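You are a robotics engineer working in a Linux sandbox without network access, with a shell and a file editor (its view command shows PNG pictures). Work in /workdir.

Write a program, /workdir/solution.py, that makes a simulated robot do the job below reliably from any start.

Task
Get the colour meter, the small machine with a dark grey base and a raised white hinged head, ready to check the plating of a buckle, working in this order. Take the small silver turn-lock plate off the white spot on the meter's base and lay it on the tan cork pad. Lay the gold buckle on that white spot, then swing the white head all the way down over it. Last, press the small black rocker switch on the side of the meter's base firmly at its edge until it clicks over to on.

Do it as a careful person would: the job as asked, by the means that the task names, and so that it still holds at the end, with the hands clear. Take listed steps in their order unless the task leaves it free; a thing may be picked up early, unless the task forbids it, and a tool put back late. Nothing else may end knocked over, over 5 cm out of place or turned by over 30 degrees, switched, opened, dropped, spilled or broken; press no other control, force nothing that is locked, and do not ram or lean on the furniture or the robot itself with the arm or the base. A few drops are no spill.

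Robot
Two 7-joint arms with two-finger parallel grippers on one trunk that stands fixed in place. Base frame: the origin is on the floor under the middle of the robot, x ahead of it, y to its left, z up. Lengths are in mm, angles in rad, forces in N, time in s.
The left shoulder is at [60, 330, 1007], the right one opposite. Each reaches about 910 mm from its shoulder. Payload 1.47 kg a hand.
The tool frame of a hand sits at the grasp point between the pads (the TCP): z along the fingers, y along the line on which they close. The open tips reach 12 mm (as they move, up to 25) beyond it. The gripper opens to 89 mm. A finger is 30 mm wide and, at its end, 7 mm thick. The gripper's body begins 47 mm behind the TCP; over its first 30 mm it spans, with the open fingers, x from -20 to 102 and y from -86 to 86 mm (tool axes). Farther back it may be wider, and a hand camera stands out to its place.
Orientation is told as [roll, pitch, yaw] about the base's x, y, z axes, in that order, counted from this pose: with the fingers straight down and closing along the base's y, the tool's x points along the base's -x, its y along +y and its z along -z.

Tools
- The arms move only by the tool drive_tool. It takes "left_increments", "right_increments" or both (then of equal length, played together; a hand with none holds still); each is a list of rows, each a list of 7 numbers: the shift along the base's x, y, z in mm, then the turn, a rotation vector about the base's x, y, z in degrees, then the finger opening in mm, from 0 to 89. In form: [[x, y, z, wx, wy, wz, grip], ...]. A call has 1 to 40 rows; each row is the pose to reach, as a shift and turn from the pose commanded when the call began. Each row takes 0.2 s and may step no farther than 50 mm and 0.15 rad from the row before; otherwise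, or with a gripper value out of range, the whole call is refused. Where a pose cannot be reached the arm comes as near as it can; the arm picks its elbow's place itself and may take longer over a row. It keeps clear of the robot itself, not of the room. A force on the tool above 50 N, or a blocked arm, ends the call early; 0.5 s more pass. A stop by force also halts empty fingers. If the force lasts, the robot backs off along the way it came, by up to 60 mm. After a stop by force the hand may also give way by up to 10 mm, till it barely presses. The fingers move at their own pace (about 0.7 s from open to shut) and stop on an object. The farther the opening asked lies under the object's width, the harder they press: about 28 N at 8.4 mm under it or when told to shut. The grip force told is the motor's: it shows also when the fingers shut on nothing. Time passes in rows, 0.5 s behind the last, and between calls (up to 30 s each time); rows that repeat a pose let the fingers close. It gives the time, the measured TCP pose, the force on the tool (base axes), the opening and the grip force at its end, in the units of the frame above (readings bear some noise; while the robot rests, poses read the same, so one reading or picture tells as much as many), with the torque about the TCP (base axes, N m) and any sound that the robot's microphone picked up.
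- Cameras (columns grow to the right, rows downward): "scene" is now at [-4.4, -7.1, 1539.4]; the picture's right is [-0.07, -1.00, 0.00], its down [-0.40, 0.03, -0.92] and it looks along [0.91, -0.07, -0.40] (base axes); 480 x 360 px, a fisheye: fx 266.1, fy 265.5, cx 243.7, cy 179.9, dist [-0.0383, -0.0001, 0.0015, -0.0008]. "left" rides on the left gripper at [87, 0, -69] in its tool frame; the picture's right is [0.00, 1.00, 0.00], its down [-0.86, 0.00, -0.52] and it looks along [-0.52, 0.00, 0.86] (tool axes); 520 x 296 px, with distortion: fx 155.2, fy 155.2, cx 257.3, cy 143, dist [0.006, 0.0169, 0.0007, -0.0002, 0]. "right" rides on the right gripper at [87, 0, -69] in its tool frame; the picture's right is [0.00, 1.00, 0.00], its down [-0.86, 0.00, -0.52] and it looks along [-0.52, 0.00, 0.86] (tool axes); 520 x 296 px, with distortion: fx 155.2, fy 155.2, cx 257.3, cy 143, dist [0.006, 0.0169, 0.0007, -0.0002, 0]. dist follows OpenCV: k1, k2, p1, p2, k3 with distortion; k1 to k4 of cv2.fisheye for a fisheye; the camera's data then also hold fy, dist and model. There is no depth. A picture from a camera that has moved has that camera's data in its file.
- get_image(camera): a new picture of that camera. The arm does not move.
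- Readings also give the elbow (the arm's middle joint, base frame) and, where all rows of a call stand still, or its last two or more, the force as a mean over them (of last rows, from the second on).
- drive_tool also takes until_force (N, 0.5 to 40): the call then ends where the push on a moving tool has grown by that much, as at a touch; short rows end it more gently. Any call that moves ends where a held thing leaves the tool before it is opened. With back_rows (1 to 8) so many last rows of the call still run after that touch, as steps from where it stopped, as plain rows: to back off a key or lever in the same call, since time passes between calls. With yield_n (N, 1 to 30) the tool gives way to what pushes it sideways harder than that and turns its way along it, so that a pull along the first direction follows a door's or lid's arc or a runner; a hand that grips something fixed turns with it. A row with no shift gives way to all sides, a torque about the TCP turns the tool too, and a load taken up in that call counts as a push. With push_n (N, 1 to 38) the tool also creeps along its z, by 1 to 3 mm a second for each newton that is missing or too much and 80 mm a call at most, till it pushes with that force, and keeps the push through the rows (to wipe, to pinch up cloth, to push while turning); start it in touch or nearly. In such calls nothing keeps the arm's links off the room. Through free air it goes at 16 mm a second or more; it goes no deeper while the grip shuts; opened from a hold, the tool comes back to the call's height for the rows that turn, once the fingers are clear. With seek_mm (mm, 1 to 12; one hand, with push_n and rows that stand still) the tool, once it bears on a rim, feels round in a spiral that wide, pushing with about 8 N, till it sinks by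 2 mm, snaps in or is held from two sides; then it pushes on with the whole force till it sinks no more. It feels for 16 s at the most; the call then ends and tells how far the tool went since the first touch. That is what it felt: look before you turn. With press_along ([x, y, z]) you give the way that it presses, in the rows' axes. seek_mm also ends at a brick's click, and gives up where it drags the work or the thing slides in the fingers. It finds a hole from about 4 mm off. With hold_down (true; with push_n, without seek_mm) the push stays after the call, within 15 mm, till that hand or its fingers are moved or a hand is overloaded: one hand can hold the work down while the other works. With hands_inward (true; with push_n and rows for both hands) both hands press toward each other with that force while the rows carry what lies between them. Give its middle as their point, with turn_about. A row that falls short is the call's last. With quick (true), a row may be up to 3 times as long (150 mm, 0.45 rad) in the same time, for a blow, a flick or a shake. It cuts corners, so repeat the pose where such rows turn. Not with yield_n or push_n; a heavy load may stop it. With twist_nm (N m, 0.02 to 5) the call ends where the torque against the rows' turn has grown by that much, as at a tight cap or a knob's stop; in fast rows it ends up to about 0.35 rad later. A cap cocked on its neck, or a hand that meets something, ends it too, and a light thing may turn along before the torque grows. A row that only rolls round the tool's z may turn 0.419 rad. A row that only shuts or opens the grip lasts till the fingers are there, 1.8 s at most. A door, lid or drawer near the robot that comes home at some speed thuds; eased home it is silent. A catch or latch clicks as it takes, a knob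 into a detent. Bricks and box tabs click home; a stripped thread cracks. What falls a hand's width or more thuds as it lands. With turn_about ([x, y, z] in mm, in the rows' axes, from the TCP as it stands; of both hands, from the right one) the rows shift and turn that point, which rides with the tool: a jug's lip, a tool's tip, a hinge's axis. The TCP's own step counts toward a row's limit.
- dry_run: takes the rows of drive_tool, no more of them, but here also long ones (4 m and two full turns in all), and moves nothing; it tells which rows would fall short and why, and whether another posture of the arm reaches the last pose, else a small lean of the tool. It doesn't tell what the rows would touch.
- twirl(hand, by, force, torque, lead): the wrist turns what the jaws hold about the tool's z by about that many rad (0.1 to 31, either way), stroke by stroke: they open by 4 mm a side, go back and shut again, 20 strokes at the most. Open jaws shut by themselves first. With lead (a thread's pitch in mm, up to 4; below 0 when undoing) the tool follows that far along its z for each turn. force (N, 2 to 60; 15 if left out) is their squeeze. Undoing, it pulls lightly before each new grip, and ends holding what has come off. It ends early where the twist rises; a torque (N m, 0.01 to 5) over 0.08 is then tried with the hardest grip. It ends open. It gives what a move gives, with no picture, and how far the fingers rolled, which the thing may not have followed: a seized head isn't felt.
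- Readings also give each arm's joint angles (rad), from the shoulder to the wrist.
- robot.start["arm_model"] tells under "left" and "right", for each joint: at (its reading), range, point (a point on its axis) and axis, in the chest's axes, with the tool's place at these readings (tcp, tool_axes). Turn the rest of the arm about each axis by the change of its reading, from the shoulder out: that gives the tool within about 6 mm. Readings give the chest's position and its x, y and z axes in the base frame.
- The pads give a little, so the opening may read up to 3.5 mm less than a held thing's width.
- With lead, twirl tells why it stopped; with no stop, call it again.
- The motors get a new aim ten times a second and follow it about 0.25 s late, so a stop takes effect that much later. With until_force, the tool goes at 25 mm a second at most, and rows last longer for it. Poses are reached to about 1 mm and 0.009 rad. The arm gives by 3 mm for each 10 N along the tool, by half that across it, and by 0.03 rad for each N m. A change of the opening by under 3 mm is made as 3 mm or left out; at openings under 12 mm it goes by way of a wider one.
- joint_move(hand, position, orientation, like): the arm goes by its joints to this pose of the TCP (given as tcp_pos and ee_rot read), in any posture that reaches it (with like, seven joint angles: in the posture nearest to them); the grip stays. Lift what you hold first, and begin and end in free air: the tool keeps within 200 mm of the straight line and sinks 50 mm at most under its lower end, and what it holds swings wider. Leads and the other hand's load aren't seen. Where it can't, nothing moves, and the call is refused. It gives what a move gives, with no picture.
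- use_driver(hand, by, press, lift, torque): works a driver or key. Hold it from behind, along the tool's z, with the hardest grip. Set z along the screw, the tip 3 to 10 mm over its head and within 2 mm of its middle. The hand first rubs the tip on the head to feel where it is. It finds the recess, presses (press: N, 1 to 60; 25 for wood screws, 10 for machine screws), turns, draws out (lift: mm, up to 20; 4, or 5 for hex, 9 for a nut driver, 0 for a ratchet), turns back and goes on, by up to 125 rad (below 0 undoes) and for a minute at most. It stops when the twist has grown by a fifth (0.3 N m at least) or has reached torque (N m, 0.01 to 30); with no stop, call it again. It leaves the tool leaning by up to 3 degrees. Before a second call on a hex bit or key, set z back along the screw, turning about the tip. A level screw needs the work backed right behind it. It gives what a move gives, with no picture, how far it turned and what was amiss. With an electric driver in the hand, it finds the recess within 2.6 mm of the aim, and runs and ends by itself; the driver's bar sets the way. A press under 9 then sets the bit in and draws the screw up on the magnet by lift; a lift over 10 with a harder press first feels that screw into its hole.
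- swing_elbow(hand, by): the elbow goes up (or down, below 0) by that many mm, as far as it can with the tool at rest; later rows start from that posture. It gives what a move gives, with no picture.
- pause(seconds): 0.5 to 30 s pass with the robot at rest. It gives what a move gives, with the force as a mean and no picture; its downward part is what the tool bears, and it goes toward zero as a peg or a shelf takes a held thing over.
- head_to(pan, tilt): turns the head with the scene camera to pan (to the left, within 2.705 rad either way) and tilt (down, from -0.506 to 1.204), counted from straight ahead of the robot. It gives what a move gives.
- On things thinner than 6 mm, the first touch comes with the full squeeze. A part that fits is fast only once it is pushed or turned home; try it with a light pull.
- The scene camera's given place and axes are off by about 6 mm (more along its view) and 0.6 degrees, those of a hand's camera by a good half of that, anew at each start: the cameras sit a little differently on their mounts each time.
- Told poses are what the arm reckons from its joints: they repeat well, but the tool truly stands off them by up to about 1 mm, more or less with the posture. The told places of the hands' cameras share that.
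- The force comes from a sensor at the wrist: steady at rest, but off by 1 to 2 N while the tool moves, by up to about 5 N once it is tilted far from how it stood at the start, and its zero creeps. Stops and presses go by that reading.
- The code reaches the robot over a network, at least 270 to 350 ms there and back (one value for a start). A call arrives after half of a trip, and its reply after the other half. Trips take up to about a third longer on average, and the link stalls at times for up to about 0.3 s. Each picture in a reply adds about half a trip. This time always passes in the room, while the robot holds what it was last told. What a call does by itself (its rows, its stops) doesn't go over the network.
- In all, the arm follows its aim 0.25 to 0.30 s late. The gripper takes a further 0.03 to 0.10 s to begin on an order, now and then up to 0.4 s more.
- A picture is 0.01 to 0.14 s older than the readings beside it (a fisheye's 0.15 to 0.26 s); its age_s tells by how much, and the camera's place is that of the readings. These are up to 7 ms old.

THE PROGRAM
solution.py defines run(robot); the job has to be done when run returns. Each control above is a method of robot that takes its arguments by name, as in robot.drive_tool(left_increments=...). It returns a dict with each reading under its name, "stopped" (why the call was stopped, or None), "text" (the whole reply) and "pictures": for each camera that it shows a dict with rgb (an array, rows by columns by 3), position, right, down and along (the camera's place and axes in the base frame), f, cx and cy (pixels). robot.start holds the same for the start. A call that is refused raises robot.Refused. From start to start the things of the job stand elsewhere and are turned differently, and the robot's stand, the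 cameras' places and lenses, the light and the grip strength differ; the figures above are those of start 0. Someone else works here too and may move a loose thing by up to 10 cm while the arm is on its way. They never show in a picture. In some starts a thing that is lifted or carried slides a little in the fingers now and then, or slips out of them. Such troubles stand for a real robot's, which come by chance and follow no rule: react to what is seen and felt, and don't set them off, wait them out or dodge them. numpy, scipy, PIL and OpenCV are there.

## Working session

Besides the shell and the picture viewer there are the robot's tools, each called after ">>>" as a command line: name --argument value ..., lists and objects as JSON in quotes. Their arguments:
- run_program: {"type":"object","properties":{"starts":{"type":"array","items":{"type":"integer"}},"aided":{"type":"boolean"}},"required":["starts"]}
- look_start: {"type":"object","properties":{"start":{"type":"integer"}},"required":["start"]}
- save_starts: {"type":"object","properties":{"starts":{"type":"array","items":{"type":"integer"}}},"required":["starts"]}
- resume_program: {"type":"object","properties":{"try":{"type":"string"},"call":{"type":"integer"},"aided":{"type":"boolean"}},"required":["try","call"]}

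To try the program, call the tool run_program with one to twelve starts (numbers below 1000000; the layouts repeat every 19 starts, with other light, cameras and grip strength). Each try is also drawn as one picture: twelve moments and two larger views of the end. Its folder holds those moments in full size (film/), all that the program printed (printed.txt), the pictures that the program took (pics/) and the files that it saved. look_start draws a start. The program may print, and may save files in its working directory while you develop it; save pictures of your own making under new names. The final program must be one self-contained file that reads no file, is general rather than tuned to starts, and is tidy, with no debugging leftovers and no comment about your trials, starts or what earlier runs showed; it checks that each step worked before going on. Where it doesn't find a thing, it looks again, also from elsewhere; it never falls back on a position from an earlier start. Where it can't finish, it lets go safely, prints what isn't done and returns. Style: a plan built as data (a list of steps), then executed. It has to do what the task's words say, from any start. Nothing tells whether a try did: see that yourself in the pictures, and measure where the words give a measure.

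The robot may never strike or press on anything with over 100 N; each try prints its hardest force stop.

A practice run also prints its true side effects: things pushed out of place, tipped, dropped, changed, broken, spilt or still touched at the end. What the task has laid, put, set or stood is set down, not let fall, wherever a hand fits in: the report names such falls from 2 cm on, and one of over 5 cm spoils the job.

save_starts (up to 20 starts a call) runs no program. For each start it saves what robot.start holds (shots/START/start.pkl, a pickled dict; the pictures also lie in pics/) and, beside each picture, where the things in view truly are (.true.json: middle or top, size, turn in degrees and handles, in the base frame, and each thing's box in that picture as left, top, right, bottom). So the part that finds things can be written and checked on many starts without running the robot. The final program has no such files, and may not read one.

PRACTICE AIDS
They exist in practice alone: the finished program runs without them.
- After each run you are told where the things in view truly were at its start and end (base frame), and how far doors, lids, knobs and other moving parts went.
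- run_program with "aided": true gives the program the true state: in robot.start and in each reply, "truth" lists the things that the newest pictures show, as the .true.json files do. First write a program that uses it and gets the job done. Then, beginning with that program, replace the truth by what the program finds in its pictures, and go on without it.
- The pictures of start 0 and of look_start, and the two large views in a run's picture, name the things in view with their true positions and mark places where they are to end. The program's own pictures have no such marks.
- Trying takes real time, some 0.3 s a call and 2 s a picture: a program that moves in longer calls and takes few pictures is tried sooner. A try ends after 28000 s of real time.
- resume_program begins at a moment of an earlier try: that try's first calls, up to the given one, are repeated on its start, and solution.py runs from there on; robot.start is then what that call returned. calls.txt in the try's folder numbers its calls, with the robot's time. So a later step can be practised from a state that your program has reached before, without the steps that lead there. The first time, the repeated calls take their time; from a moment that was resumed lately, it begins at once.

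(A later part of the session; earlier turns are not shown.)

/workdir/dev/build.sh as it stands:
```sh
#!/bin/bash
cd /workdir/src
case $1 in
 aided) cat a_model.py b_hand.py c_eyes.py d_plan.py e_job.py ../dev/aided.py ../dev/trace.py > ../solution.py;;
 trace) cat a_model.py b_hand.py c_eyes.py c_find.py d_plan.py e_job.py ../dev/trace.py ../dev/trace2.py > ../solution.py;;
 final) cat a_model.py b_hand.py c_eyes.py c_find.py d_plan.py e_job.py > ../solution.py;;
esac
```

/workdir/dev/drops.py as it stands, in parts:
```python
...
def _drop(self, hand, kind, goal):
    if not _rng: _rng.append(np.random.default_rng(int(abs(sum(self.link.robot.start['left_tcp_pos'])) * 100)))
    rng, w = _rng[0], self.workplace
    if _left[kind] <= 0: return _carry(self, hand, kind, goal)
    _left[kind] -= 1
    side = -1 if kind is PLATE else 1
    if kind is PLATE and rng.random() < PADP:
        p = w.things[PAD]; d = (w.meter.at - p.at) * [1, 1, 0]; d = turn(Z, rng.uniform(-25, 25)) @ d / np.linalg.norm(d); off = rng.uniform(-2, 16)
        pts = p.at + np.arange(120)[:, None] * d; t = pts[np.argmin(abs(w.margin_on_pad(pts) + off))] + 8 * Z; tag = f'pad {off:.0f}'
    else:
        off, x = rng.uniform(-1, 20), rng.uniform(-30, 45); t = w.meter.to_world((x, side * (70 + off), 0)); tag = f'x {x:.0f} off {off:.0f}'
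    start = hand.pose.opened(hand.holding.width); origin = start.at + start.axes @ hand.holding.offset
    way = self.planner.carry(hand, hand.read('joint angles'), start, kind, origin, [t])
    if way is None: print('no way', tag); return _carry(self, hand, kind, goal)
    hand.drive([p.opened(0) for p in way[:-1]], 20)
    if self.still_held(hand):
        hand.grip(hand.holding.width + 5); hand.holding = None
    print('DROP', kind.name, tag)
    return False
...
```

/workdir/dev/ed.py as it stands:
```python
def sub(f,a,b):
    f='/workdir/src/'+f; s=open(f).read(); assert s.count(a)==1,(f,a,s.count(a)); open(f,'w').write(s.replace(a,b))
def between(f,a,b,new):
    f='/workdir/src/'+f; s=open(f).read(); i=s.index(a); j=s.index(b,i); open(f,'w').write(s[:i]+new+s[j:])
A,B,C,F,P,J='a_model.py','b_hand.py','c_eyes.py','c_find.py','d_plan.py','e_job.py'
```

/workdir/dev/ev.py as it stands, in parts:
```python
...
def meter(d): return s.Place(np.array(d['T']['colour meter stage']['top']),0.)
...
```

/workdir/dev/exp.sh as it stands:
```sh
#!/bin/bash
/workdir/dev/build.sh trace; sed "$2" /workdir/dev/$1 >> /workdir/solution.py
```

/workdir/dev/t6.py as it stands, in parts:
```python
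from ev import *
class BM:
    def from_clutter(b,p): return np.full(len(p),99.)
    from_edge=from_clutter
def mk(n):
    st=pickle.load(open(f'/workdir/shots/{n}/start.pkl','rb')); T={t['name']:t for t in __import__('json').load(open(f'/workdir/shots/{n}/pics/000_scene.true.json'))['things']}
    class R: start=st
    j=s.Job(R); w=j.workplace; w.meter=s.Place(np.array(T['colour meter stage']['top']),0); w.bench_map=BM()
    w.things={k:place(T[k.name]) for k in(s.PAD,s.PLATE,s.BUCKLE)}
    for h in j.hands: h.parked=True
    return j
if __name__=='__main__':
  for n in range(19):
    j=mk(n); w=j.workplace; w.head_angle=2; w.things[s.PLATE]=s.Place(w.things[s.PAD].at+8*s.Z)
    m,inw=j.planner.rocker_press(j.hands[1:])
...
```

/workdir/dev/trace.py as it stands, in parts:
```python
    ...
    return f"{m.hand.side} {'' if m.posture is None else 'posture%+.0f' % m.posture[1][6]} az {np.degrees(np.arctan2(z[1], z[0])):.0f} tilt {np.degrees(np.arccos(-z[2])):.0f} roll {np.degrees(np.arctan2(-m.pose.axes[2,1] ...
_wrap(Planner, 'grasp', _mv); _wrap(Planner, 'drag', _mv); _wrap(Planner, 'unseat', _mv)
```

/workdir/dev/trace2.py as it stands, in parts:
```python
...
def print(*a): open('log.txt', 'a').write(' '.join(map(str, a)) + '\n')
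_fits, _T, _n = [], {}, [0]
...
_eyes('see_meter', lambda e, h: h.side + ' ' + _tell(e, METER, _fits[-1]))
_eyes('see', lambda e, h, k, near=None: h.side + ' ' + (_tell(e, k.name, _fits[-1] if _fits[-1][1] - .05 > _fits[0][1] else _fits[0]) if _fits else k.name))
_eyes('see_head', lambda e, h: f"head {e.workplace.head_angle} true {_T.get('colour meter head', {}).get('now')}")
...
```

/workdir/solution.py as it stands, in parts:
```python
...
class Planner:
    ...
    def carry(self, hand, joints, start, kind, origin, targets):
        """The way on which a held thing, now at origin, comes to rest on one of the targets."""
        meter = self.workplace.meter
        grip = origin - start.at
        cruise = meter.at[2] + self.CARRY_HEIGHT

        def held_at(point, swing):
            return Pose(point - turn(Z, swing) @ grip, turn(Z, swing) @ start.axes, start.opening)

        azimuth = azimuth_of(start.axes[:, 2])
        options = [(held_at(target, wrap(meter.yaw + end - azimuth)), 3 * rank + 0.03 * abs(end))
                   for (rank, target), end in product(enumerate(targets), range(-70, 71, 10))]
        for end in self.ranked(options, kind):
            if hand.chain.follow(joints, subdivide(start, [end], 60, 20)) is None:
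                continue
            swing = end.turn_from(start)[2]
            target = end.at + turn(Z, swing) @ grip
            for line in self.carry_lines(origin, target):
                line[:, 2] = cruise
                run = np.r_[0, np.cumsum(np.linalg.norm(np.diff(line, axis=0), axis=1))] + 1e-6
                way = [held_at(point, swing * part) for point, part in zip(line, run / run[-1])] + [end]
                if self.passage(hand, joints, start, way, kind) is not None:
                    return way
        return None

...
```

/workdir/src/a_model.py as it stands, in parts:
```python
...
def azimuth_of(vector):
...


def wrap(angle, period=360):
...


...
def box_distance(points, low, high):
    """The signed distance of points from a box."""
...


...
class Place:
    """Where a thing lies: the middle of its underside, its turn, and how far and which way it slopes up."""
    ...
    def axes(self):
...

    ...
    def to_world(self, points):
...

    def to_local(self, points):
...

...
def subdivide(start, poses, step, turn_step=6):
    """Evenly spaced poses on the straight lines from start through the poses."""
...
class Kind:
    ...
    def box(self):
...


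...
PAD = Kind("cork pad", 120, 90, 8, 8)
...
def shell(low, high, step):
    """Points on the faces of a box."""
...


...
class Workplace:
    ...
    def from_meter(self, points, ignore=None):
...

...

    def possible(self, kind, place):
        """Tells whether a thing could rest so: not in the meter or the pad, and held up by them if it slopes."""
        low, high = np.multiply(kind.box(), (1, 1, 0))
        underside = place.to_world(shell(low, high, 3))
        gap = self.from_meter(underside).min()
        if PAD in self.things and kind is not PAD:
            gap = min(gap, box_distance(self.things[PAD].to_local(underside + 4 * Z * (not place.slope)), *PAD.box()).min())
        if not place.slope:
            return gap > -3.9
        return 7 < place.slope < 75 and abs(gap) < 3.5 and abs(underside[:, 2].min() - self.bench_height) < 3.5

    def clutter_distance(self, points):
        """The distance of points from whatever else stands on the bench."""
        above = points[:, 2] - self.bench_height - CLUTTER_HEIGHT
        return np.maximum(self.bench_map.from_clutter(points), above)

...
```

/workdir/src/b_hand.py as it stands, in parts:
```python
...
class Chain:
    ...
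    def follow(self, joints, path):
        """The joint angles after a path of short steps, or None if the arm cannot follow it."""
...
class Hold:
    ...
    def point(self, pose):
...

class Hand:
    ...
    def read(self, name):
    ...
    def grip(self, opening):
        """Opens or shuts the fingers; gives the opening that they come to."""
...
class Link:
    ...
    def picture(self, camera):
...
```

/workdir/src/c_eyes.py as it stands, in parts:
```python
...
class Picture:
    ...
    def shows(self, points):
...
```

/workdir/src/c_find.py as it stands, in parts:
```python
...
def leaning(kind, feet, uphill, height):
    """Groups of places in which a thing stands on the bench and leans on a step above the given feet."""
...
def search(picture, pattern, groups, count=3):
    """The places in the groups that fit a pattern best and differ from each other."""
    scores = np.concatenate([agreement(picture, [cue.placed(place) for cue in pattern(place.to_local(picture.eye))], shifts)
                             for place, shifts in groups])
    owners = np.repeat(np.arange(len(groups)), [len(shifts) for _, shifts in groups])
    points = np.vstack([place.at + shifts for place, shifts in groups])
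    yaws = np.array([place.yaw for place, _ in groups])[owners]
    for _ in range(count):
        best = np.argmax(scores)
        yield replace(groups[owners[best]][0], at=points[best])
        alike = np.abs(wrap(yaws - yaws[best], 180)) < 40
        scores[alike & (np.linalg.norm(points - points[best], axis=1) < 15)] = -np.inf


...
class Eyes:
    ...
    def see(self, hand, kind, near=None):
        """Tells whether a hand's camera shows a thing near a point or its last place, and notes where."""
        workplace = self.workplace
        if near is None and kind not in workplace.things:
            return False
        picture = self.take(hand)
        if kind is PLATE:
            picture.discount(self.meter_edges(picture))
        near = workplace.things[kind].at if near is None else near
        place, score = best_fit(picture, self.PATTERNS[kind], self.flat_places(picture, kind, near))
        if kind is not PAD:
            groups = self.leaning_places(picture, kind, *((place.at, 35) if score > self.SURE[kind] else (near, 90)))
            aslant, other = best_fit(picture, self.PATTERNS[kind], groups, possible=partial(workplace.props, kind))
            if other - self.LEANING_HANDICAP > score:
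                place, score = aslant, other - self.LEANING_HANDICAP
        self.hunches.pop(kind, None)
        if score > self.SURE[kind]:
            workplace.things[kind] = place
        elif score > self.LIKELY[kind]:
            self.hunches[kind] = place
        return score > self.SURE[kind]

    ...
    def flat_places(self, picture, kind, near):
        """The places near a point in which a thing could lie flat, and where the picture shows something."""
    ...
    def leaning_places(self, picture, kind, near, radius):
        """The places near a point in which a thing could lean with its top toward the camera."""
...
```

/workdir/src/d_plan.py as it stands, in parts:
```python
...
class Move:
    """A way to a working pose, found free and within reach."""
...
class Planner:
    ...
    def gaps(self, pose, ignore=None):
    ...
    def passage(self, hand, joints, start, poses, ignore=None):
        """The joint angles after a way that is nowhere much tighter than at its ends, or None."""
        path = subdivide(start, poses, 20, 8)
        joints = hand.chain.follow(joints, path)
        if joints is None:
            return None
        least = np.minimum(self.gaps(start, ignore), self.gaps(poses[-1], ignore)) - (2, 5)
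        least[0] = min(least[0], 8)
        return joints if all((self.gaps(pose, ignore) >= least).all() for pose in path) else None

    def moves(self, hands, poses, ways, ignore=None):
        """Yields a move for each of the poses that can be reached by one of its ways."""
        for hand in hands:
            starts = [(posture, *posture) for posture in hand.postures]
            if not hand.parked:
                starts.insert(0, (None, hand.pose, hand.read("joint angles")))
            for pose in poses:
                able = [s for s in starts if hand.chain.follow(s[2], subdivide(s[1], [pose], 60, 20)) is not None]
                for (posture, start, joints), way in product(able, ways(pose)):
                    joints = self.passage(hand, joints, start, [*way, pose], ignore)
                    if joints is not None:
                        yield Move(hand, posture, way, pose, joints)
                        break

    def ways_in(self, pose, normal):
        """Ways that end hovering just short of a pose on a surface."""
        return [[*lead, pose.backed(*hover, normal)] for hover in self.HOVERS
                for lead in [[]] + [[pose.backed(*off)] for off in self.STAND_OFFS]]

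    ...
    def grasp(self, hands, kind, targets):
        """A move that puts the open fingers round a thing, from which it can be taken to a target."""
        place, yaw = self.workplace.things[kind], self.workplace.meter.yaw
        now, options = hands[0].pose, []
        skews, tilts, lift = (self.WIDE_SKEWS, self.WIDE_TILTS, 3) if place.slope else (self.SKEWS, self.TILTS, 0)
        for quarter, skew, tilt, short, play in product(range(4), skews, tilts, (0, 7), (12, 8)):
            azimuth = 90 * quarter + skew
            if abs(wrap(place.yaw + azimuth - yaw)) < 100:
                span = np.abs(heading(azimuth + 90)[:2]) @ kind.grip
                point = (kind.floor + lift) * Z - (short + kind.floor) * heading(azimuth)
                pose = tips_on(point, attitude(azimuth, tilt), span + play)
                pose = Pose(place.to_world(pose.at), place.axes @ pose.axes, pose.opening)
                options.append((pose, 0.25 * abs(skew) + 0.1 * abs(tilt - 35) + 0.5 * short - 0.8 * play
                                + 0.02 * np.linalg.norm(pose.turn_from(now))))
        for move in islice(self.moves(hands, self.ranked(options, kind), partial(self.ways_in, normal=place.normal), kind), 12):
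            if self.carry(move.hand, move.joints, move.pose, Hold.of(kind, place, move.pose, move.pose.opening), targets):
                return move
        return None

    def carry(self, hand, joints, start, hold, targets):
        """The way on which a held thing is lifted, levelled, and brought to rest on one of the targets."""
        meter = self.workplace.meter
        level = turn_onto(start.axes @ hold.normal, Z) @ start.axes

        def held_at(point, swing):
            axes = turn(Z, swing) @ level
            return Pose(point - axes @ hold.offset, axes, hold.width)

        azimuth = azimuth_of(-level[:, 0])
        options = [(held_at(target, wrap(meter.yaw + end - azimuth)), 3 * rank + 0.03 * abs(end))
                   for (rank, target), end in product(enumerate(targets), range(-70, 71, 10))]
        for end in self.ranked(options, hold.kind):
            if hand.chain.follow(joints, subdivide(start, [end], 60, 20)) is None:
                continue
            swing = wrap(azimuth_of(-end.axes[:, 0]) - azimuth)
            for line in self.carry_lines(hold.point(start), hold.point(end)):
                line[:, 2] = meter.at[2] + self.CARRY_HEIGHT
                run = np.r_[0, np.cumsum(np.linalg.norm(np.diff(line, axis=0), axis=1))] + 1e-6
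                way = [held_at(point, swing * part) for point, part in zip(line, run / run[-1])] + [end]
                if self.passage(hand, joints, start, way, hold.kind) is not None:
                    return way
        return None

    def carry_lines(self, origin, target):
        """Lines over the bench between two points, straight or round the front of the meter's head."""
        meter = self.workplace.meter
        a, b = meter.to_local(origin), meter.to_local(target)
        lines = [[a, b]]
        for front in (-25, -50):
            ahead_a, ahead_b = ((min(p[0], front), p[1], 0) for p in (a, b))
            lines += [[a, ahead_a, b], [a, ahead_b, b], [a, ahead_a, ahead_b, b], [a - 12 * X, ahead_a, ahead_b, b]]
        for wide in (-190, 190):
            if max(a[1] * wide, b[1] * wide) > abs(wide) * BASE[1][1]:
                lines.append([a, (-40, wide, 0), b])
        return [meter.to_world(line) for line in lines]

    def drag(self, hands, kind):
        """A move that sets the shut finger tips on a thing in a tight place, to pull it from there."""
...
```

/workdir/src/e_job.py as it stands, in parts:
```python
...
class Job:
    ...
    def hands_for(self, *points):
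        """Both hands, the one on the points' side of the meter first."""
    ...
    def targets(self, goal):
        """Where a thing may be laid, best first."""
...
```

```bash
cd /workdir/dev && python - <<'E'
from ed import *
between(A,'    def possible(self','    def clutter_distance(self','''    def possible(self, kind, place):
        """Tells whether a thing could rest so: not in the meter or the pad, and held up by them if it slopes."""
        level = 0 if place.slope else PAD.height / 2
        section = place.to_world(shell(*np.multiply(kind.box(), (1, 1, 0)), 3) + level * Z)
        gap = self.from_meter(section).min()
        if PAD in self.things and kind is not PAD:
            gap = min(gap, box_distance(self.things[PAD].to_local(section), *PAD.box()).min())
        if not place.slope:
            return gap > 0.1 - level
        return 7 < place.slope < 75 and abs(gap) < 3.5 and abs(section[:, 2].min() - self.bench_height) < 3.5

''')
between(F,'''        near = workplace.things[kind].at if near is None else near
''','''        self.hunches.pop''','''        last = workplace.things.get(kind)
        near = last.at if near is None else near
        fit = partial(best_fit, picture, self.PATTERNS[kind], possible=partial(workplace.possible, kind))
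        place, score = fit(self.flat_places(picture, kind, near))
        if kind is not PAD:
            around = (place.at, 35) if score > self.SURE[kind] else (near, 90)
            fits = [(place, score), fit(self.leaning_places(picture, kind, *around))]
            if last and last.slope and picture.shows(last.at[None])[0]:
                fits.append(fit([(last, np.zeros((1, 3)))]))
            place, score = max(((place, score - self.LEANING_HANDICAP * bool(place and place.slope))
                                for place, score in fits), key=lambda fit: fit[1])
''')
sub(F,'''    for _ in range(count):
        best = np.argmax(scores)
''','''    for _ in range(min(count, len(scores))):
        best = np.argmax(scores)
''')
E
sed -i "s/; _wrap(Planner, 'unseat', _mv)//" trace.py
python - <<'E'
s=open('/workdir/dev/trace2.py').read()
s=s.replace("_fits[-1] if _fits[-1][1] - .05 > _fits[0][1] else _fits[0]","max(_fits, key=lambda f: f[1] - .05 * bool(f[0] and f[0].slope))")
open('/workdir/dev/trace2.py','w').write(s)
s=open('/workdir/dev/drops.py').read()
s=s.replace("start, kind, origin, [t])","start, hand.holding, [t])").replace("hand.grip(hand.holding.width + 5)","hand.grip(hand.holding.width + 12)")
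open('/workdir/dev/drops.py','w').write(s)
E
cat t7.py
cat > t11.py <<'E'
from t6 import *
from multiprocessing import Pool
def one(a):
    n,k,side=a; j=mk(n); w=j.workplace; kind={'p':s.PLATE,'b':s.BUCKLE}[k]; rng=np.random.default_rng(n); out=[]
    if k=='b': w.things[s.PLATE]=s.Place(w.things[s.PAD].at+8*s.Z)
    for i in range(8):
        foot=w.meter.to_world([[rng.uniform(-40,25 if side<0 else 60),side*70,-25]])
        g=[p for p,_ in s.leaning(kind,foot,-90*side,25) if 28<p.slope<56 and (i%2 or abs(s.wrap(p.yaw,90))<16)]
        p=w.things[kind]=g[rng.integers(len(g))]; t=time.time()
        goal=s.PAD if k=='p' else s.SPOT; hands=j.hands_for(p.at)
        m=j.planner.grasp(hands,kind,j.targets(goal)); d=m or j.planner.drag(hands,kind)
        out.append(f"{p.slope}/{s.wrap(p.yaw-p.uphill,180):.0f}:"+(f'{j.planner.gaps(m.pose,kind)[0]:.0f}' if m else 'DRAG' if d else 'NONE')+f'({time.time()-t:.0f}s)')
    return f'{k} {n} {w.meter.at[:2]} '+' '.join(out)
if __name__=='__main__':
    for r in Pool(2).imap(one,[(n,k,sd) for k,sd in(('p',-1),('b',1)) for n in (0,1,2,3,4,7)]): print(r)
E
time python t11.py
```

```text
from t6 import *
from multiprocessing import Pool
def job(n):
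    j=mk(n); w=j.workplace; o=f'{n} {w.meter.at}\n'; t=time.time()
    for x in (92,80,65):
        o+=f'x={x}: '
        for y in (55,40,25,10,-10,-25,-40,-55):
            w.things[s.PLATE]=s.Place(w.meter.to_world((x,y,0)),90); hands=j.hands_for(w.things[s.PLATE].at)
            m=j.planner.grasp(hands,s.PLATE,j.targets(s.PAD)); c='G'
            if m is None: m=j.planner.drag(hands,s.PLATE); c='d'
            if m is None: o+='      ----       '; continue
            z=m.pose.axes[:,2]; o+=f"{c}{m.hand.side[0]}{np.degrees(np.arctan2(z[1],z[0])):4.0f}/{np.degrees(np.arccos(-z[2])):2.0f}/{np.degrees(np.arctan2(-m.pose.axes[2,1],-m.pose.axes[2,0])):4.0f} g{j.planner.gaps(m.pose,s.PLATE)[0]:2.0f} "
        o+='\n'
    return o+f'{time.time()-t:.0f}s'
if __name__=='__main__':
    for o in Pool(2).map(job,[int(a) for a in sys.argv[1:]],1): print(o)
p 0 [735.  50.] 54/75:7(0s) 30/45:12(0s) 54/0:DRAG(3s) 54/-45:13(2s) 54/-15:12(0s) 54/-60:DRAG(6s) 42/15:DRAG(4s) 54/-45:11(0s)
p 1 [585. -50.] 42/-75:14(25s) 42/-15:8(5s) 42/15:DRAG(18s) 42/45:7(0s) 42/15:DRAG(21s) 54/60:8(0s) 30/-15:14(1s) 30/-45:11(0s)
p 2 [635.  50.] 42/0:DRAG(9s) 42/45:7(6s) 54/15:7(5s) 42/-75:DRAG(11s) 30/-15:12(1s) 42/0:DRAG(10s) 54/15:DRAG(8s) 54/-90:DRAG(12s)
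p 3 [735.  50.] 30/15:DRAG(7s) 54/30:12(7s) 30/0:4(2s) 30/15:DRAG(7s) 42/15:DRAG(5s) 54/15:DRAG(5s) 42/75:7(1s) 42/60:8(0s)
p 4 [685. 100.] 30/-15:6(1s) 54/75:7(0s) 42/75:7(2s) 42/-75:DRAG(11s) 42/-90:4(1s) 30/30:11(3s) 54/15:DRAG(9s) 54/-30:13(0s)
p 7 [735. 100.] 30/-75:6(4s) 54/-30:13(2s) 30/0:4(2s) 42/45:DRAG(11s) 54/75:7(0s) 54/-45:14(10s) 54/-75:DRAG(8s) 42/45:7(8s)
b 0 [735.  50.] 30/-90:3(1s) 30/45:3(0s) 30/15:5(1s) 54/-45:DRAG(7s) 54/-15:DRAG(6s) 54/-60:14(0s) 42/15:9(1s) 54/-45:13(0s)
b 1 [585. -50.] 42/-75:9(0s) 42/-15:4(1s) 42/15:9(1s) 54/45:13(1s) 42/15:9(0s) 54/60:14(7s) 30/-15:14(0s) 30/-45:3(0s)
b 2 [635.  50.] 42/0:DRAG(5s) 42/45:DRAG(7s) 30/75:14(0s) 30/-75:DRAG(3s) 30/-15:14(0s) 42/0:DRAG(5s) 54/15:7(1s) 54/-90:DRAG(7s)
b 3 [735.  50.] 30/15:5(1s) 54/30:DRAG(9s) 30/0:5(1s) 30/15:5(0s) 42/15:9(0s) 54/15:7(2s) 54/75:12(0s) 54/60:14(0s)
b 4 [685. 100.] 30/-15:5(1s) 30/-90:3(3s) 54/75:12(0s) 30/-75:DRAG(4s) 42/-90:DRAG(3s) 30/30:8(1s) 30/75:DRAG(5s) 54/-30:14(0s)
b 7 [735. 100.] 30/-75:3(1s) 54/-30:DRAG(7s) 30/0:DRAG(3s) 42/45:DRAG(7s) 54/75:13(0s) 54/-45:DRAG(9s) 54/-75:7(1s) 42/45:10(0s)
real	3m13.612s
user	6m13.380s
sys	0m0.178s
```

```bash
cd /workdir/dev && cat > t12.py <<'E'
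from t6 import *
import sys
n,k,slope,spin,x=int(sys.argv[1]),sys.argv[2],*map(float,sys.argv[3:6]); side=-1 if k=='p' else 1
j=mk(n); w=j.workplace; kind={'p':s.PLATE,'b':s.BUCKLE}[k]
foot=w.meter.to_world([[x,side*70,-25]])
p=w.things[kind]=[p for p,_ in s.leaning(kind,foot,-90*side,25) if p.slope==slope and abs(s.wrap(p.yaw-p.uphill-spin,180))<1][0]
print(w.meter.to_local(p.at)); P=j.planner; rk=P.ranked; cy=P.carry; cnt=[0]
def d(q):
    z=q.axes[:,2]; l=p.axes.T@q.axes
    return f"world az {s.azimuth_of(z):.0f} tilt {np.degrees(np.arccos(-z[2])):.0f} roll {np.degrees(np.arctan2(-q.axes[2,1],-q.axes[2,0])):.0f} | local az {s.azimuth_of(-l[:,0]):.0f} tilt {np.degrees(np.arcsin(-l[2,0])):.0f} w {q.opening:.0f} gap {P.gaps(q,kind).round()}"
def ranked(o,ig=None):
    r=rk(o,ig)
    if not cnt[0]:
        h=j.hands_for(p.at)[0]; able=[q for q in r if any(h.chain.follow(jj,s.subdivide(st,[q],60,20)) is not None for st,jj in h.postures)]
        print(len(o),'options',len(r),'fit',len(able),'reachable'); [print('  ',d(q)) for q in able[::max(1,len(able)//8)]]
    cnt[0]+=1; return r
P.ranked=ranked
def carry(*a):
    r=cy(*a); print('carry',d(a[2]),r is not None); return r
P.carry=carry
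P.grasp(j.hands_for(p.at),kind,j.targets(s.PAD if k=='p' else s.SPOT))
E
python t12.py 1 p 42 15 10; python t12.py 2 p 42 0 10 | head -16;  python t12.py 3 p 54 15 10 | head -14; python t12.py 2 b 42 0 10 | head -14
```

```text
[ 10. -80.  -9.]
308 options 244 fit 216 reachable
   world az -11 tilt 11 roll -68 | local az 180 tilt 45 w 22 gap [11. 25.]
   world az 59 tilt 53 roll -54 | local az -90 tilt 25 w 29 gap [ 7. 25.]
   world az 84 tilt 45 roll -56 | local az -76 tilt 5 w 35 gap [ 7. 25.]
   world az 89 tilt 17 roll 2 | local az -14 tilt -25 w 27 gap [13. 25.]
   world az 82 tilt 28 roll -158 | local az 180 tilt 15 w 18 gap [ 7. 25.]
   world az 89 tilt 27 roll -179 | local az 166 tilt 15 w 23 gap [ 6. 25.]
   world az 73 tilt 51 roll -49 | local az -76 tilt 15 w 31 gap [ 7. 25.]
   world az 85 tilt 38 roll -133 | local az -152 tilt 5 w 31 gap [ 6. 25.]
carry world az -11 tilt 11 roll -68 | local az 180 tilt 45 w 22 gap [11. 25.] False
carry world az 43 tilt 12 roll -121 | local az 180 tilt 35 w 22 gap [10. 25.] False
carry world az 50 tilt 59 roll -49 | local az -90 tilt 35 w 33 gap [ 7. 25.] False
carry world az 70 tilt 19 roll -147 | local az 180 tilt 25 w 22 gap [ 8. 25.] False
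carry world az 43 tilt 12 roll -121 | local az 180 tilt 35 w 18 gap [10. 25.] False
carry world az -11 tilt 11 roll -68 | local az 180 tilt 45 w 18 gap [11. 25.] False
carry world az 59 tilt 53 roll -54 | local az -90 tilt 25 w 33 gap [ 7. 25.] False
carry world az 43 tilt 12 roll -121 | local az 180 tilt 35 w 22 gap [10. 25.] False
carry world az 70 tilt 48 roll -61 | local az -90 tilt 15 w 33 gap [ 7. 25.] False
carry world az 82 tilt 28 roll -158 | local az 180 tilt 15 w 22 gap [ 7. 25.] False
carry world az 44 tilt 53 roll -57 | local az -104 tilt 35 w 35 gap [ 8. 25.] False
carry world az 83 tilt 44 roll -70 | local az -90 tilt 5 w 33 gap [ 7. 25.] False
[ 10.   -82.16 -10.95]
308 options 237 fit 209 reachable
   world az 44 tilt 53 roll -58 | local az -90 tilt 35 w 33 gap [ 7. 25.]
   world az 90 tilt 47 roll -0 | local az 0 tilt 5 w 18 gap [ 9. 25.]
   world az 109 tilt 19 roll -31 | local az -14 tilt -25 w 27 gap [10. 25.]
   world az 88 tilt 47 roll -13 | local az -14 tilt 5 w 27 gap [ 6. 25.]
   world az 96 tilt 66 roll -170 | local az -166 tilt -25 w 23 gap [10. 25.]
   world az 96 tilt 51 roll -156 | local az -152 tilt -10 w 31 gap [ 7. 25.]
   world az 116 tilt 57 roll -135 | local az -118 tilt -25 w 35 gap [ 7. 25.]
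   world az 87 tilt 46 roll -26 | local az -28 tilt 5 w 27 gap [ 5. 25.]
   world az 99 tilt 33 roll -35 | local az -28 tilt -10 w 27 gap [ 5. 25.]
carry world az 44 tilt 53 roll -58 | local az -90 tilt 35 w 33 gap [ 7. 25.] False
carry world az 90 tilt 67 roll 180 | local az 180 tilt -25 w 22 gap [13. 25.] False
carry world az 34 tilt 58 roll -52 | local az -90 tilt 45 w 33 gap [ 7. 25.] False
carry world az -12 tilt 10 roll -68 | local az -166 tilt 45 w 27 gap [10. 25.] False
carry world az 90 tilt 47 roll -0 | local az 0 tilt 5 w 22 gap [ 9. 25.] False
[ 10.   -74.11  -5.66]
308 options 217 fit 119 reachable
   world az 73 tilt 59 roll -66 | local az -90 tilt 15 w 33 gap [ 9. 25.]
   world az 31 tilt 24 roll -102 | local az -166 tilt 45 w 27 gap [ 8. 25.]
   world az 62 tilt 38 roll -118 | local az -152 tilt 25 w 31 gap [10. 25.]
   world az 79 tilt 41 roll -144 | local az -166 tilt 15 w 27 gap [ 6. 25.]
   world az 75 tilt 62 roll -53 | local az -76 tilt 15 w 31 gap [ 8. 25.]
   world az 84 tilt 55 roll -72 | local az -90 tilt 5 w 29 gap [ 7. 25.]
   world az 68 tilt 34 roll -135 | local az -166 tilt 25 w 23 gap [ 8. 25.]
   world az 98 tilt 62 roll -141 | local az -152 tilt -10 w 31 gap [10. 25.]
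   world az 86 tilt 57 roll -45 | local az -62 tilt 5 w 35 gap [ 4. 25.]
carry world az 73 tilt 59 roll -66 | local az -90 tilt 15 w 33 gap [ 9. 25.] False
carry world az 93 tilt 64 roll -166 | local az 180 tilt -10 w 22 gap [11. 25.] False
carry world az 93 tilt 64 roll -166 | local az 180 tilt -10 w 22 gap [14. 25.] False
[10.   81.04 -9.94]
308 options 214 fit 177 reachable
   world az -90 tilt 27 roll 180 | local az 180 tilt 15 w 49 gap [13. 25.]
   world az -90 tilt 67 roll 180 | local az 180 tilt -25 w 49 gap [ 9. 25.]
   world az -90 tilt 17 roll 180 | local az 180 tilt 25 w 49 gap [ 5. 25.]
   world az -109 tilt 19 roll 31 | local az 14 tilt -25 w 59 gap [11. 25.]
   world az -51 tilt 36 roll 87 | local az 118 tilt 25 w 69 gap [ 7. 25.]
   world az -64 tilt 57 roll 45 | local az 62 tilt 25 w 65 gap [ 5. 25.]
   world az -2 tilt 19 roll 71 | local az 152 tilt 45 w 62 gap [ 3. 25.]
   world az -96 tilt 66 roll 170 | local az 166 tilt -25 w 59 gap [ 3. 25.]
   world az -129 tilt 36 roll 93 | local az 62 tilt -25 w 65 gap [ 4. 25.]
carry world az -90 tilt 27 roll 180 | local az 180 tilt 15 w 49 gap [13. 25.] False
carry world az -90 tilt 32 roll -0 | local az 0 tilt -10 w 49 gap [13. 25.] False
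carry world az -90 tilt 37 roll 180 | local az 180 tilt 5 w 49 gap [11. 25.] False
```

```bash
cd /workdir/dev && cat >> t12.py <<'E'
if len(sys.argv)>6:
    import scipy; print(scipy.__version__)
    P.ranked=rk; got=[]
    def carry(*a): got.append(a); return [1]
    P.carry=carry; P.grasp(j.hands_for(p.at),kind,j.targets(s.PAD)); h,jt,st,hold,T=got[0]
    ps=P.passage
    def passage(hand,joints,start,poses,ig=None):
        path=s.subdivide(start,poses,20,8); print('follow',hand.chain.follow(joints,path) is not None,[int(P.gaps(q,ig)[0]) for q in [start]+path]); return ps(hand,joints,start,poses,ig)
    P.passage=passage; print(h.side,jt,hold); cy(h,jt,st,hold,T)
E
python t12.py 2 p 42 0 10 1 | tail -n +24 | head -12 | cut -c1-200
```

```text
follow False [7, 7, 8, 10, 14, 14, 14, 14, 14, 14, 14, 14, 14, 14, 14]
follow False [7, 7, 8, 10, 14, 14, 14, 14, 14, 14, 14, 14, 14, 14, 14, 14, 14, 14, 14]
follow False [7, 7, 8, 10, 14, 14, 14, 14, 14, 14, 14, 14, 14, 14, 14, 14, 14, 14, 14, 14]
follow False [7, 7, 8, 10, 14, 14, 14, 14, 14, 14, 14, 14, 14, 14, 14, 14, 14, 14, 14, 14, 14, 14]
follow False [7, 7, 8, 10, 14, 14, 14, 14, 14, 14, 14, 14, 14, 14, 14, 14, 14, 14, 14, 14, 14, 14]
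follow False [7, 7, 8, 10, 14, 14, 14, 14, 14, 14, 14, 14, 14, 14, 14, 14, 14, 14, 14, 14, 14]
follow False [7, 7, 8, 10, 14, 14, 14, 14, 14, 14, 14, 14, 14, 14, 14, 14, 14, 14, 14, 14, 14, 14]
follow False [7, 7, 8, 10, 14, 14, 14, 14, 14, 14, 14, 14, 14, 14, 14, 14, 14, 14, 14, 14, 14, 14, 14, 14]
follow False [7, 7, 8, 10, 14, 14, 14, 14, 14, 14, 14, 14, 14, 14, 14, 14, 14, 14, 14, 14, 14, 14, 14, 14]
follow False [7, 7, 8, 10, 14, 14, 14, 14, 14, 14, 14, 14, 14, 14, 14, 14, 14, 14, 14, 14, 14, 14, 14]
follow False [7, 7, 8, 10, 14, 14, 14, 14, 14, 14, 14, 14, 14, 14, 14]
follow False [7, 7, 8, 10, 14, 14, 14, 14, 14, 14, 14, 14, 14, 14, 14, 14, 14, 14, 14]
```

```bash
cd /workdir/dev && python - <<'E'
from ed import *
between(P,'''        for end in self.ranked(options, hold.kind):''','    def carry_lines(self','''        cruise = meter.at[2] + self.CARRY_HEIGHT
        lifted = hold.point(start) * (1, 1, 0) + cruise * Z
        for end, early in product(self.ranked(options, hold.kind), (0, 1)):
            swing = wrap(azimuth_of(-end.axes[:, 0]) - azimuth)
            if hand.chain.follow(joints, subdivide(start, [held_at(lifted, early * swing), end], 60, 20)) is None:
                continue
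            for line in self.carry_lines(lifted, hold.point(end)):
                line[:, 2] = cruise
                run = np.r_[0, np.cumsum(np.linalg.norm(np.diff(line, axis=0), axis=1))] + 1e-6
                way = [held_at(point, swing * max(part, early)) for point, part in zip(line, run / run[-1])] + [end]
                if self.passage(hand, joints, start, way, hold.kind) is not None:
                    return way
        return None

''')
between(P,'''            for pose in poses:
                able =''','    def ways_in(self','''            for pose, (posture, start, joints) in product(poses, starts):
                if hand.chain.follow(joints, subdivide(start, [pose], 60, 20)) is None:
                    continue
                for way in ways(pose):
                    after = self.passage(hand, joints, start, [*way, pose], ignore)
                    if after is not None:
                        yield Move(hand, posture, way, pose, after)
                        break

''')
sub(P,'normal=place.normal), kind), 12):','normal=place.normal), kind), 16):')
sub(P,'''        joints = hand.chain.follow(joints, path)
        if joints is None:
            return None
        least = np.minimum(self.gaps(start, ignore), self.gaps(poses[-1], ignore)) - (2, 5)
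        least[0] = min(least[0], 8)
        return joints if all((self.gaps(pose, ignore) >= least).all() for pose in path) else None
''','''        least = np.minimum(self.gaps(start, ignore), self.gaps(poses[-1], ignore)) - (2, 5)
        least[0] = min(least[0], 8)
        return hand.chain.follow(joints, path) if all((self.gaps(pose, ignore) >= least).all() for pose in path) else None
''')
E
time python t11.py
```

```text
p 0 [735.  50.] 54/75:7(0s) 30/45:12(1s) 54/0:10(6s) 54/-45:11(1s) 54/-15:12(0s) 54/-60:8(1s) 42/15:7(0s) 54/-45:11(1s)
p 1 [585. -50.] 42/-75:11(1s) 42/-15:13(1s) 42/15:9(2s) 42/45:7(0s) 42/15:10(0s) 54/60:8(0s) 30/-15:14(0s) 30/-45:11(0s)
p 2 [635.  50.] 42/0:14(0s) 42/45:7(0s) 54/15:7(1s) 42/-75:8(0s) 30/-15:14(0s) 42/0:14(0s) 54/15:7(0s) 54/-90:12(1s)
p 3 [735.  50.] 30/15:13(2s) 54/30:8(0s) 30/0:4(1s) 30/15:13(0s) 42/15:7(1s) 54/15:8(3s) 42/75:7(1s) 42/60:8(1s)
p 4 [685. 100.] 30/-15:6(1s) 54/75:7(0s) 42/75:14(1s) 42/-75:11(0s) 42/-90:4(1s) 30/30:10(0s) 54/15:7(1s) 54/-30:13(0s)
p 7 [735. 100.] 30/-75:6(0s) 54/-30:13(0s) 30/0:4(1s) 42/45:7(0s) 54/75:7(0s) 54/-45:11(0s) 54/-75:7(3s) 42/45:7(0s)
b 0 [735.  50.] 30/-90:3(1s) 30/45:3(0s) 30/15:5(3s) 54/-45:12(3s) 54/-15:10(0s) 54/-60:14(0s) 42/15:9(0s) 54/-45:13(0s)
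b 1 [585. -50.] 42/-75:9(0s) 42/-15:11(1s) 42/15:9(0s) 54/45:13(0s) 42/15:9(0s) 54/60:14(0s) 30/-15:14(0s) 30/-45:3(0s)
b 2 [635.  50.] 42/0:13(1s) 42/45:11(2s) 30/75:14(0s) 30/-75:DRAG(4s) 30/-15:14(0s) 42/0:13(1s) 54/15:7(0s) 54/-90:7(3s)
b 3 [735.  50.] 30/15:14(2s) 54/30:12(0s) 30/0:3(1s) 30/15:5(0s) 42/15:9(0s) 54/15:7(1s) 54/75:12(0s) 54/60:14(0s)
b 4 [685. 100.] 30/-15:5(2s) 30/-90:3(4s) 54/75:12(0s) 30/-75:13(2s) 42/-90:6(1s) 30/30:4(0s) 30/75:13(1s) 54/-30:14(0s)
b 7 [735. 100.] 30/-75:4(1s) 54/-30:14(0s) 30/0:13(2s) 42/45:11(3s) 54/75:13(0s) 54/-45:14(1s) 54/-75:7(0s) 42/45:10(0s)
real	0m46.281s
user	1m28.416s
sys	0m0.068s
```

```bash
cd /workdir/dev && ./exp.sh drops.py 's/NP/2/;s/NB/2/;s/PADP/0.25/;s/Job.TRIES = 16/Job.TRIES = 8/' && cat > lg.sh <<'E'
#!/bin/bash
# compact log of a run dir
grep -v "mount\|rk pad\| meter\|^Done" $1/log.txt | sed 's/ \+/ /g; s/turn-lock //' | cut -c1-${3:-125} | head -${2:-40}
E
chmod +x lg.sh
```

```text
(no output)
```

>>> run_program --starts '[43,44,45,46]' --aided true

```text
start 43: the program ran to its end; ended at 106 s after 54 calls; force stops 0; side effects: none; picture: runs/026_start43/film.png
truly, at the start (base frame, mm): turn-lock plate middle [635.0, 100.0, 1033.0], turned -90.0 degrees; cork pad middle [581.0, -88.0, 1004.0], turned -89.0 degrees; buckle middle [680.0, 232.0, 1002.0], turned 136.0 degrees; colour meter stage top [635.0, 100.0, 1025.0], turned 180.0 degrees; colour meter head middle [701.0, 100.0, 1148.0], turned to 64.5 degrees (shut 0.0, open 65.0)
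truly, at the end (base frame, mm): turn-lock plate middle [673.0, -32.0, 1008.0], turned 93.0 degrees; cork pad middle [581.0, -88.0, 1004.0], turned -89.0 degrees; buckle middle [680.0, 232.0, 1002.0], turned 136.0 degrees; colour meter stage top [635.0, 100.0, 1025.0], turned 180.0 degrees; colour meter head middle [701.0, 100.0, 1148.0], turned to 64.3 degrees (shut 0.0, open 65.0)
truly, parts that move: colour meter head turns from 0 (shut) to 65 (open) degrees: 64.5 at the start, 64.3 to 64.5 on the way, 64.3 at the end; counting scale tare key slides from 0 (shut) to 2 (open) mm: -0 at the start, -0 to -0 on the way, -0 at the end; sample key slides from 0 (shut) to 2 (open) mm: -0 at the start, -0 to -0 on the way, -0 at the end; colour meter switch turns from -7 (shut) to 7 (open) degrees: -7 at the start, -7 to -7 on the way, -7 at the end

start 44: the program ran to its end; ended at 431 s after 177 calls; force stops 0; side effects: buckle was let fall 3 cm into its place; picture: runs/026_start44/film.png
truly, at the start (base frame, mm): turn-lock plate middle [685.0, 100.0, 1033.0], turned -90.0 degrees; cork pad middle [599.0, -115.0, 1004.0], turned -18.0 degrees; buckle middle [684.0, 497.0, 1002.0], turned -10.0 degrees; colour meter stage top [685.0, 100.0, 1025.0], turned -180.0 degrees; colour meter head middle [751.0, 100.0, 1148.0], turned to 64.5 degrees (shut 0.0, open 65.0)
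truly, at the end (base frame, mm): turn-lock plate middle [596.0, -116.0, 1016.0], turned -89.0 degrees; cork pad middle [598.0, -116.0, 1004.0], turned -18.0 degrees; buckle middle [680.0, 237.0, 1002.0], turned -173.0 degrees; colour meter stage top [685.0, 100.0, 1025.0], turned -180.0 degrees; colour meter head middle [751.0, 100.0, 1148.0], turned to 64.0 degrees (shut 0.0, open 65.0)
truly, parts that move: colour meter head turns from 0 (shut) to 65 (open) degrees: 64.5 at the start, 64 to 64.5 on the way, 64 at the end; counting scale tare key slides from 0 (shut) to 2 (open) mm: -0 at the start, -0 to -0 on the way, -0 at the end; sample key slides from 0 (shut) to 2 (open) mm: -0 at the start, -0 to -0 on the way, -0 at the end; colour meter switch turns from -7 (shut) to 7 (open) degrees: -7 at the start, -7 to -7 on the way, -7 at the end; counting scale pan slides from -2 (shut) to 12 (open) mm: 0.5 at the start, 0.5 to 0.5 on the way, 0.5 at the end

start 45: the program ran to its end; ended at 375 s after 149 calls; force stops 0; side effects: none; picture: runs/026_start45/film.png
truly, at the start (base frame, mm): turn-lock plate middle [735.0, 100.0, 1033.0], turned -90.0 degrees; cork pad middle [699.0, -157.0, 1004.0], turned -138.0 degrees; buckle middle [695.0, 449.0, 1002.0], turned 53.0 degrees; colour meter stage top [735.0, 100.0, 1025.0], turned -180.0 degrees; colour meter head middle [801.0, 100.0, 1148.0], turned to 64.5 degrees (shut 0.0, open 65.0)
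truly, at the end (base frame, mm): turn-lock plate middle [701.0, -156.0, 1016.0], turned -77.0 degrees; cork pad middle [700.0, -158.0, 1004.0], turned -138.0 degrees; buckle middle [733.0, 99.0, 1027.0], turned 150.0 degrees; colour meter stage top [735.0, 99.0, 1025.0], turned -180.0 degrees; colour meter head middle [799.0, 99.0, 1147.0], turned to 62.8 degrees (shut 0.0, open 65.0); colour meter switch middle [780.0, 23.0, 1012.0], turned to -7.0 degrees (shut -7.0, open 7.0); colour meter middle [775.0, 99.0, 1037.0], turned -90.0 degrees
truly, parts that move: colour meter head turns from 0 (shut) to 65 (open) degrees: 64.5 at the start, 62.8 to 64.5 on the way, 62.8 at the end; colour meter switch turns from -7 (shut) to 7 (open) degrees: -7 at the start, -7 to -7 on the way, -7 at the end; counting scale tare key slides from 0 (shut) to 2 (open) mm: -0 at the start, -0 to -0 on the way, -0 at the end; sample key slides from 0 (shut) to 2 (open) mm: -0 at the start, -0 to -0 on the way, -0 at the end; counting scale pan slides from -2 (shut) to 12 (open) mm: 0.5 at the start, 0.5 to 0.5 on the way, 0.5 at the end

start 46: the program ran to its end; ended at 314 s after 123 calls; force stops 0; side effects: none; picture: runs/026_start46/film.png
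truly, at the start (base frame, mm): turn-lock plate middle [685.0, 100.0, 1033.0], turned -90.0 degrees; cork pad middle [632.0, -61.0, 1004.0], turned -176.0 degrees; buckle middle [584.0, 499.0, 1002.0], turned 135.0 degrees; colour meter stage top [685.0, 100.0, 1025.0], turned -180.0 degrees; colour meter head middle [751.0, 100.0, 1148.0], turned to 64.5 degrees (shut 0.0, open 65.0)
truly, at the end (base frame, mm): turn-lock plate middle [624.0, -99.0, 1016.0], turned -60.0 degrees; cork pad middle [627.0, -97.0, 1004.0], turned -180.0 degrees; buckle middle [684.0, 99.0, 1027.0], turned 179.0 degrees; colour meter stage top [685.0, 100.0, 1025.0], turned 180.0 degrees; colour meter head middle [750.0, 100.0, 1148.0], turned to 63.9 degrees (shut 0.0, open 65.0); colour meter switch middle [730.0, 24.0, 1012.0], turned to -7.0 degrees (shut -7.0, open 7.0); colour meter middle [725.0, 100.0, 1037.0], turned -90.0 degrees; order sheet middle [750.0, -480.0, 1000.0], its own corners [[630.0, -617.0, 1000.0], [839.0, -639.0, 1000.0], [870.0, -343.0, 1000.0], [661.0, -321.0, 1000.0]], 100% lying open
truly, parts that move: colour meter head turns from 0 (shut) to 65 (open) degrees: 64.5 at the start, 63.9 to 64.5 on the way, 63.9 at the end; colour meter switch turns from -7 (shut) to 7 (open) degrees: -7 at the start, -7 to -7 on the way, -7 at the end; counting scale pan slides from -2 (shut) to 12 (open) mm: 0.5 at the start, 0.5 to 0.5 on the way, 0.5 at the end; counting scale tare key slides from 0 (shut) to 2 (open) mm: -0 at the start, -0 to -0 on the way, -0 at the end; sample key slides from 0 (shut) to 2 (open) mm: -0 at the start, -0 to -0 on the way, -0 at the end
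```

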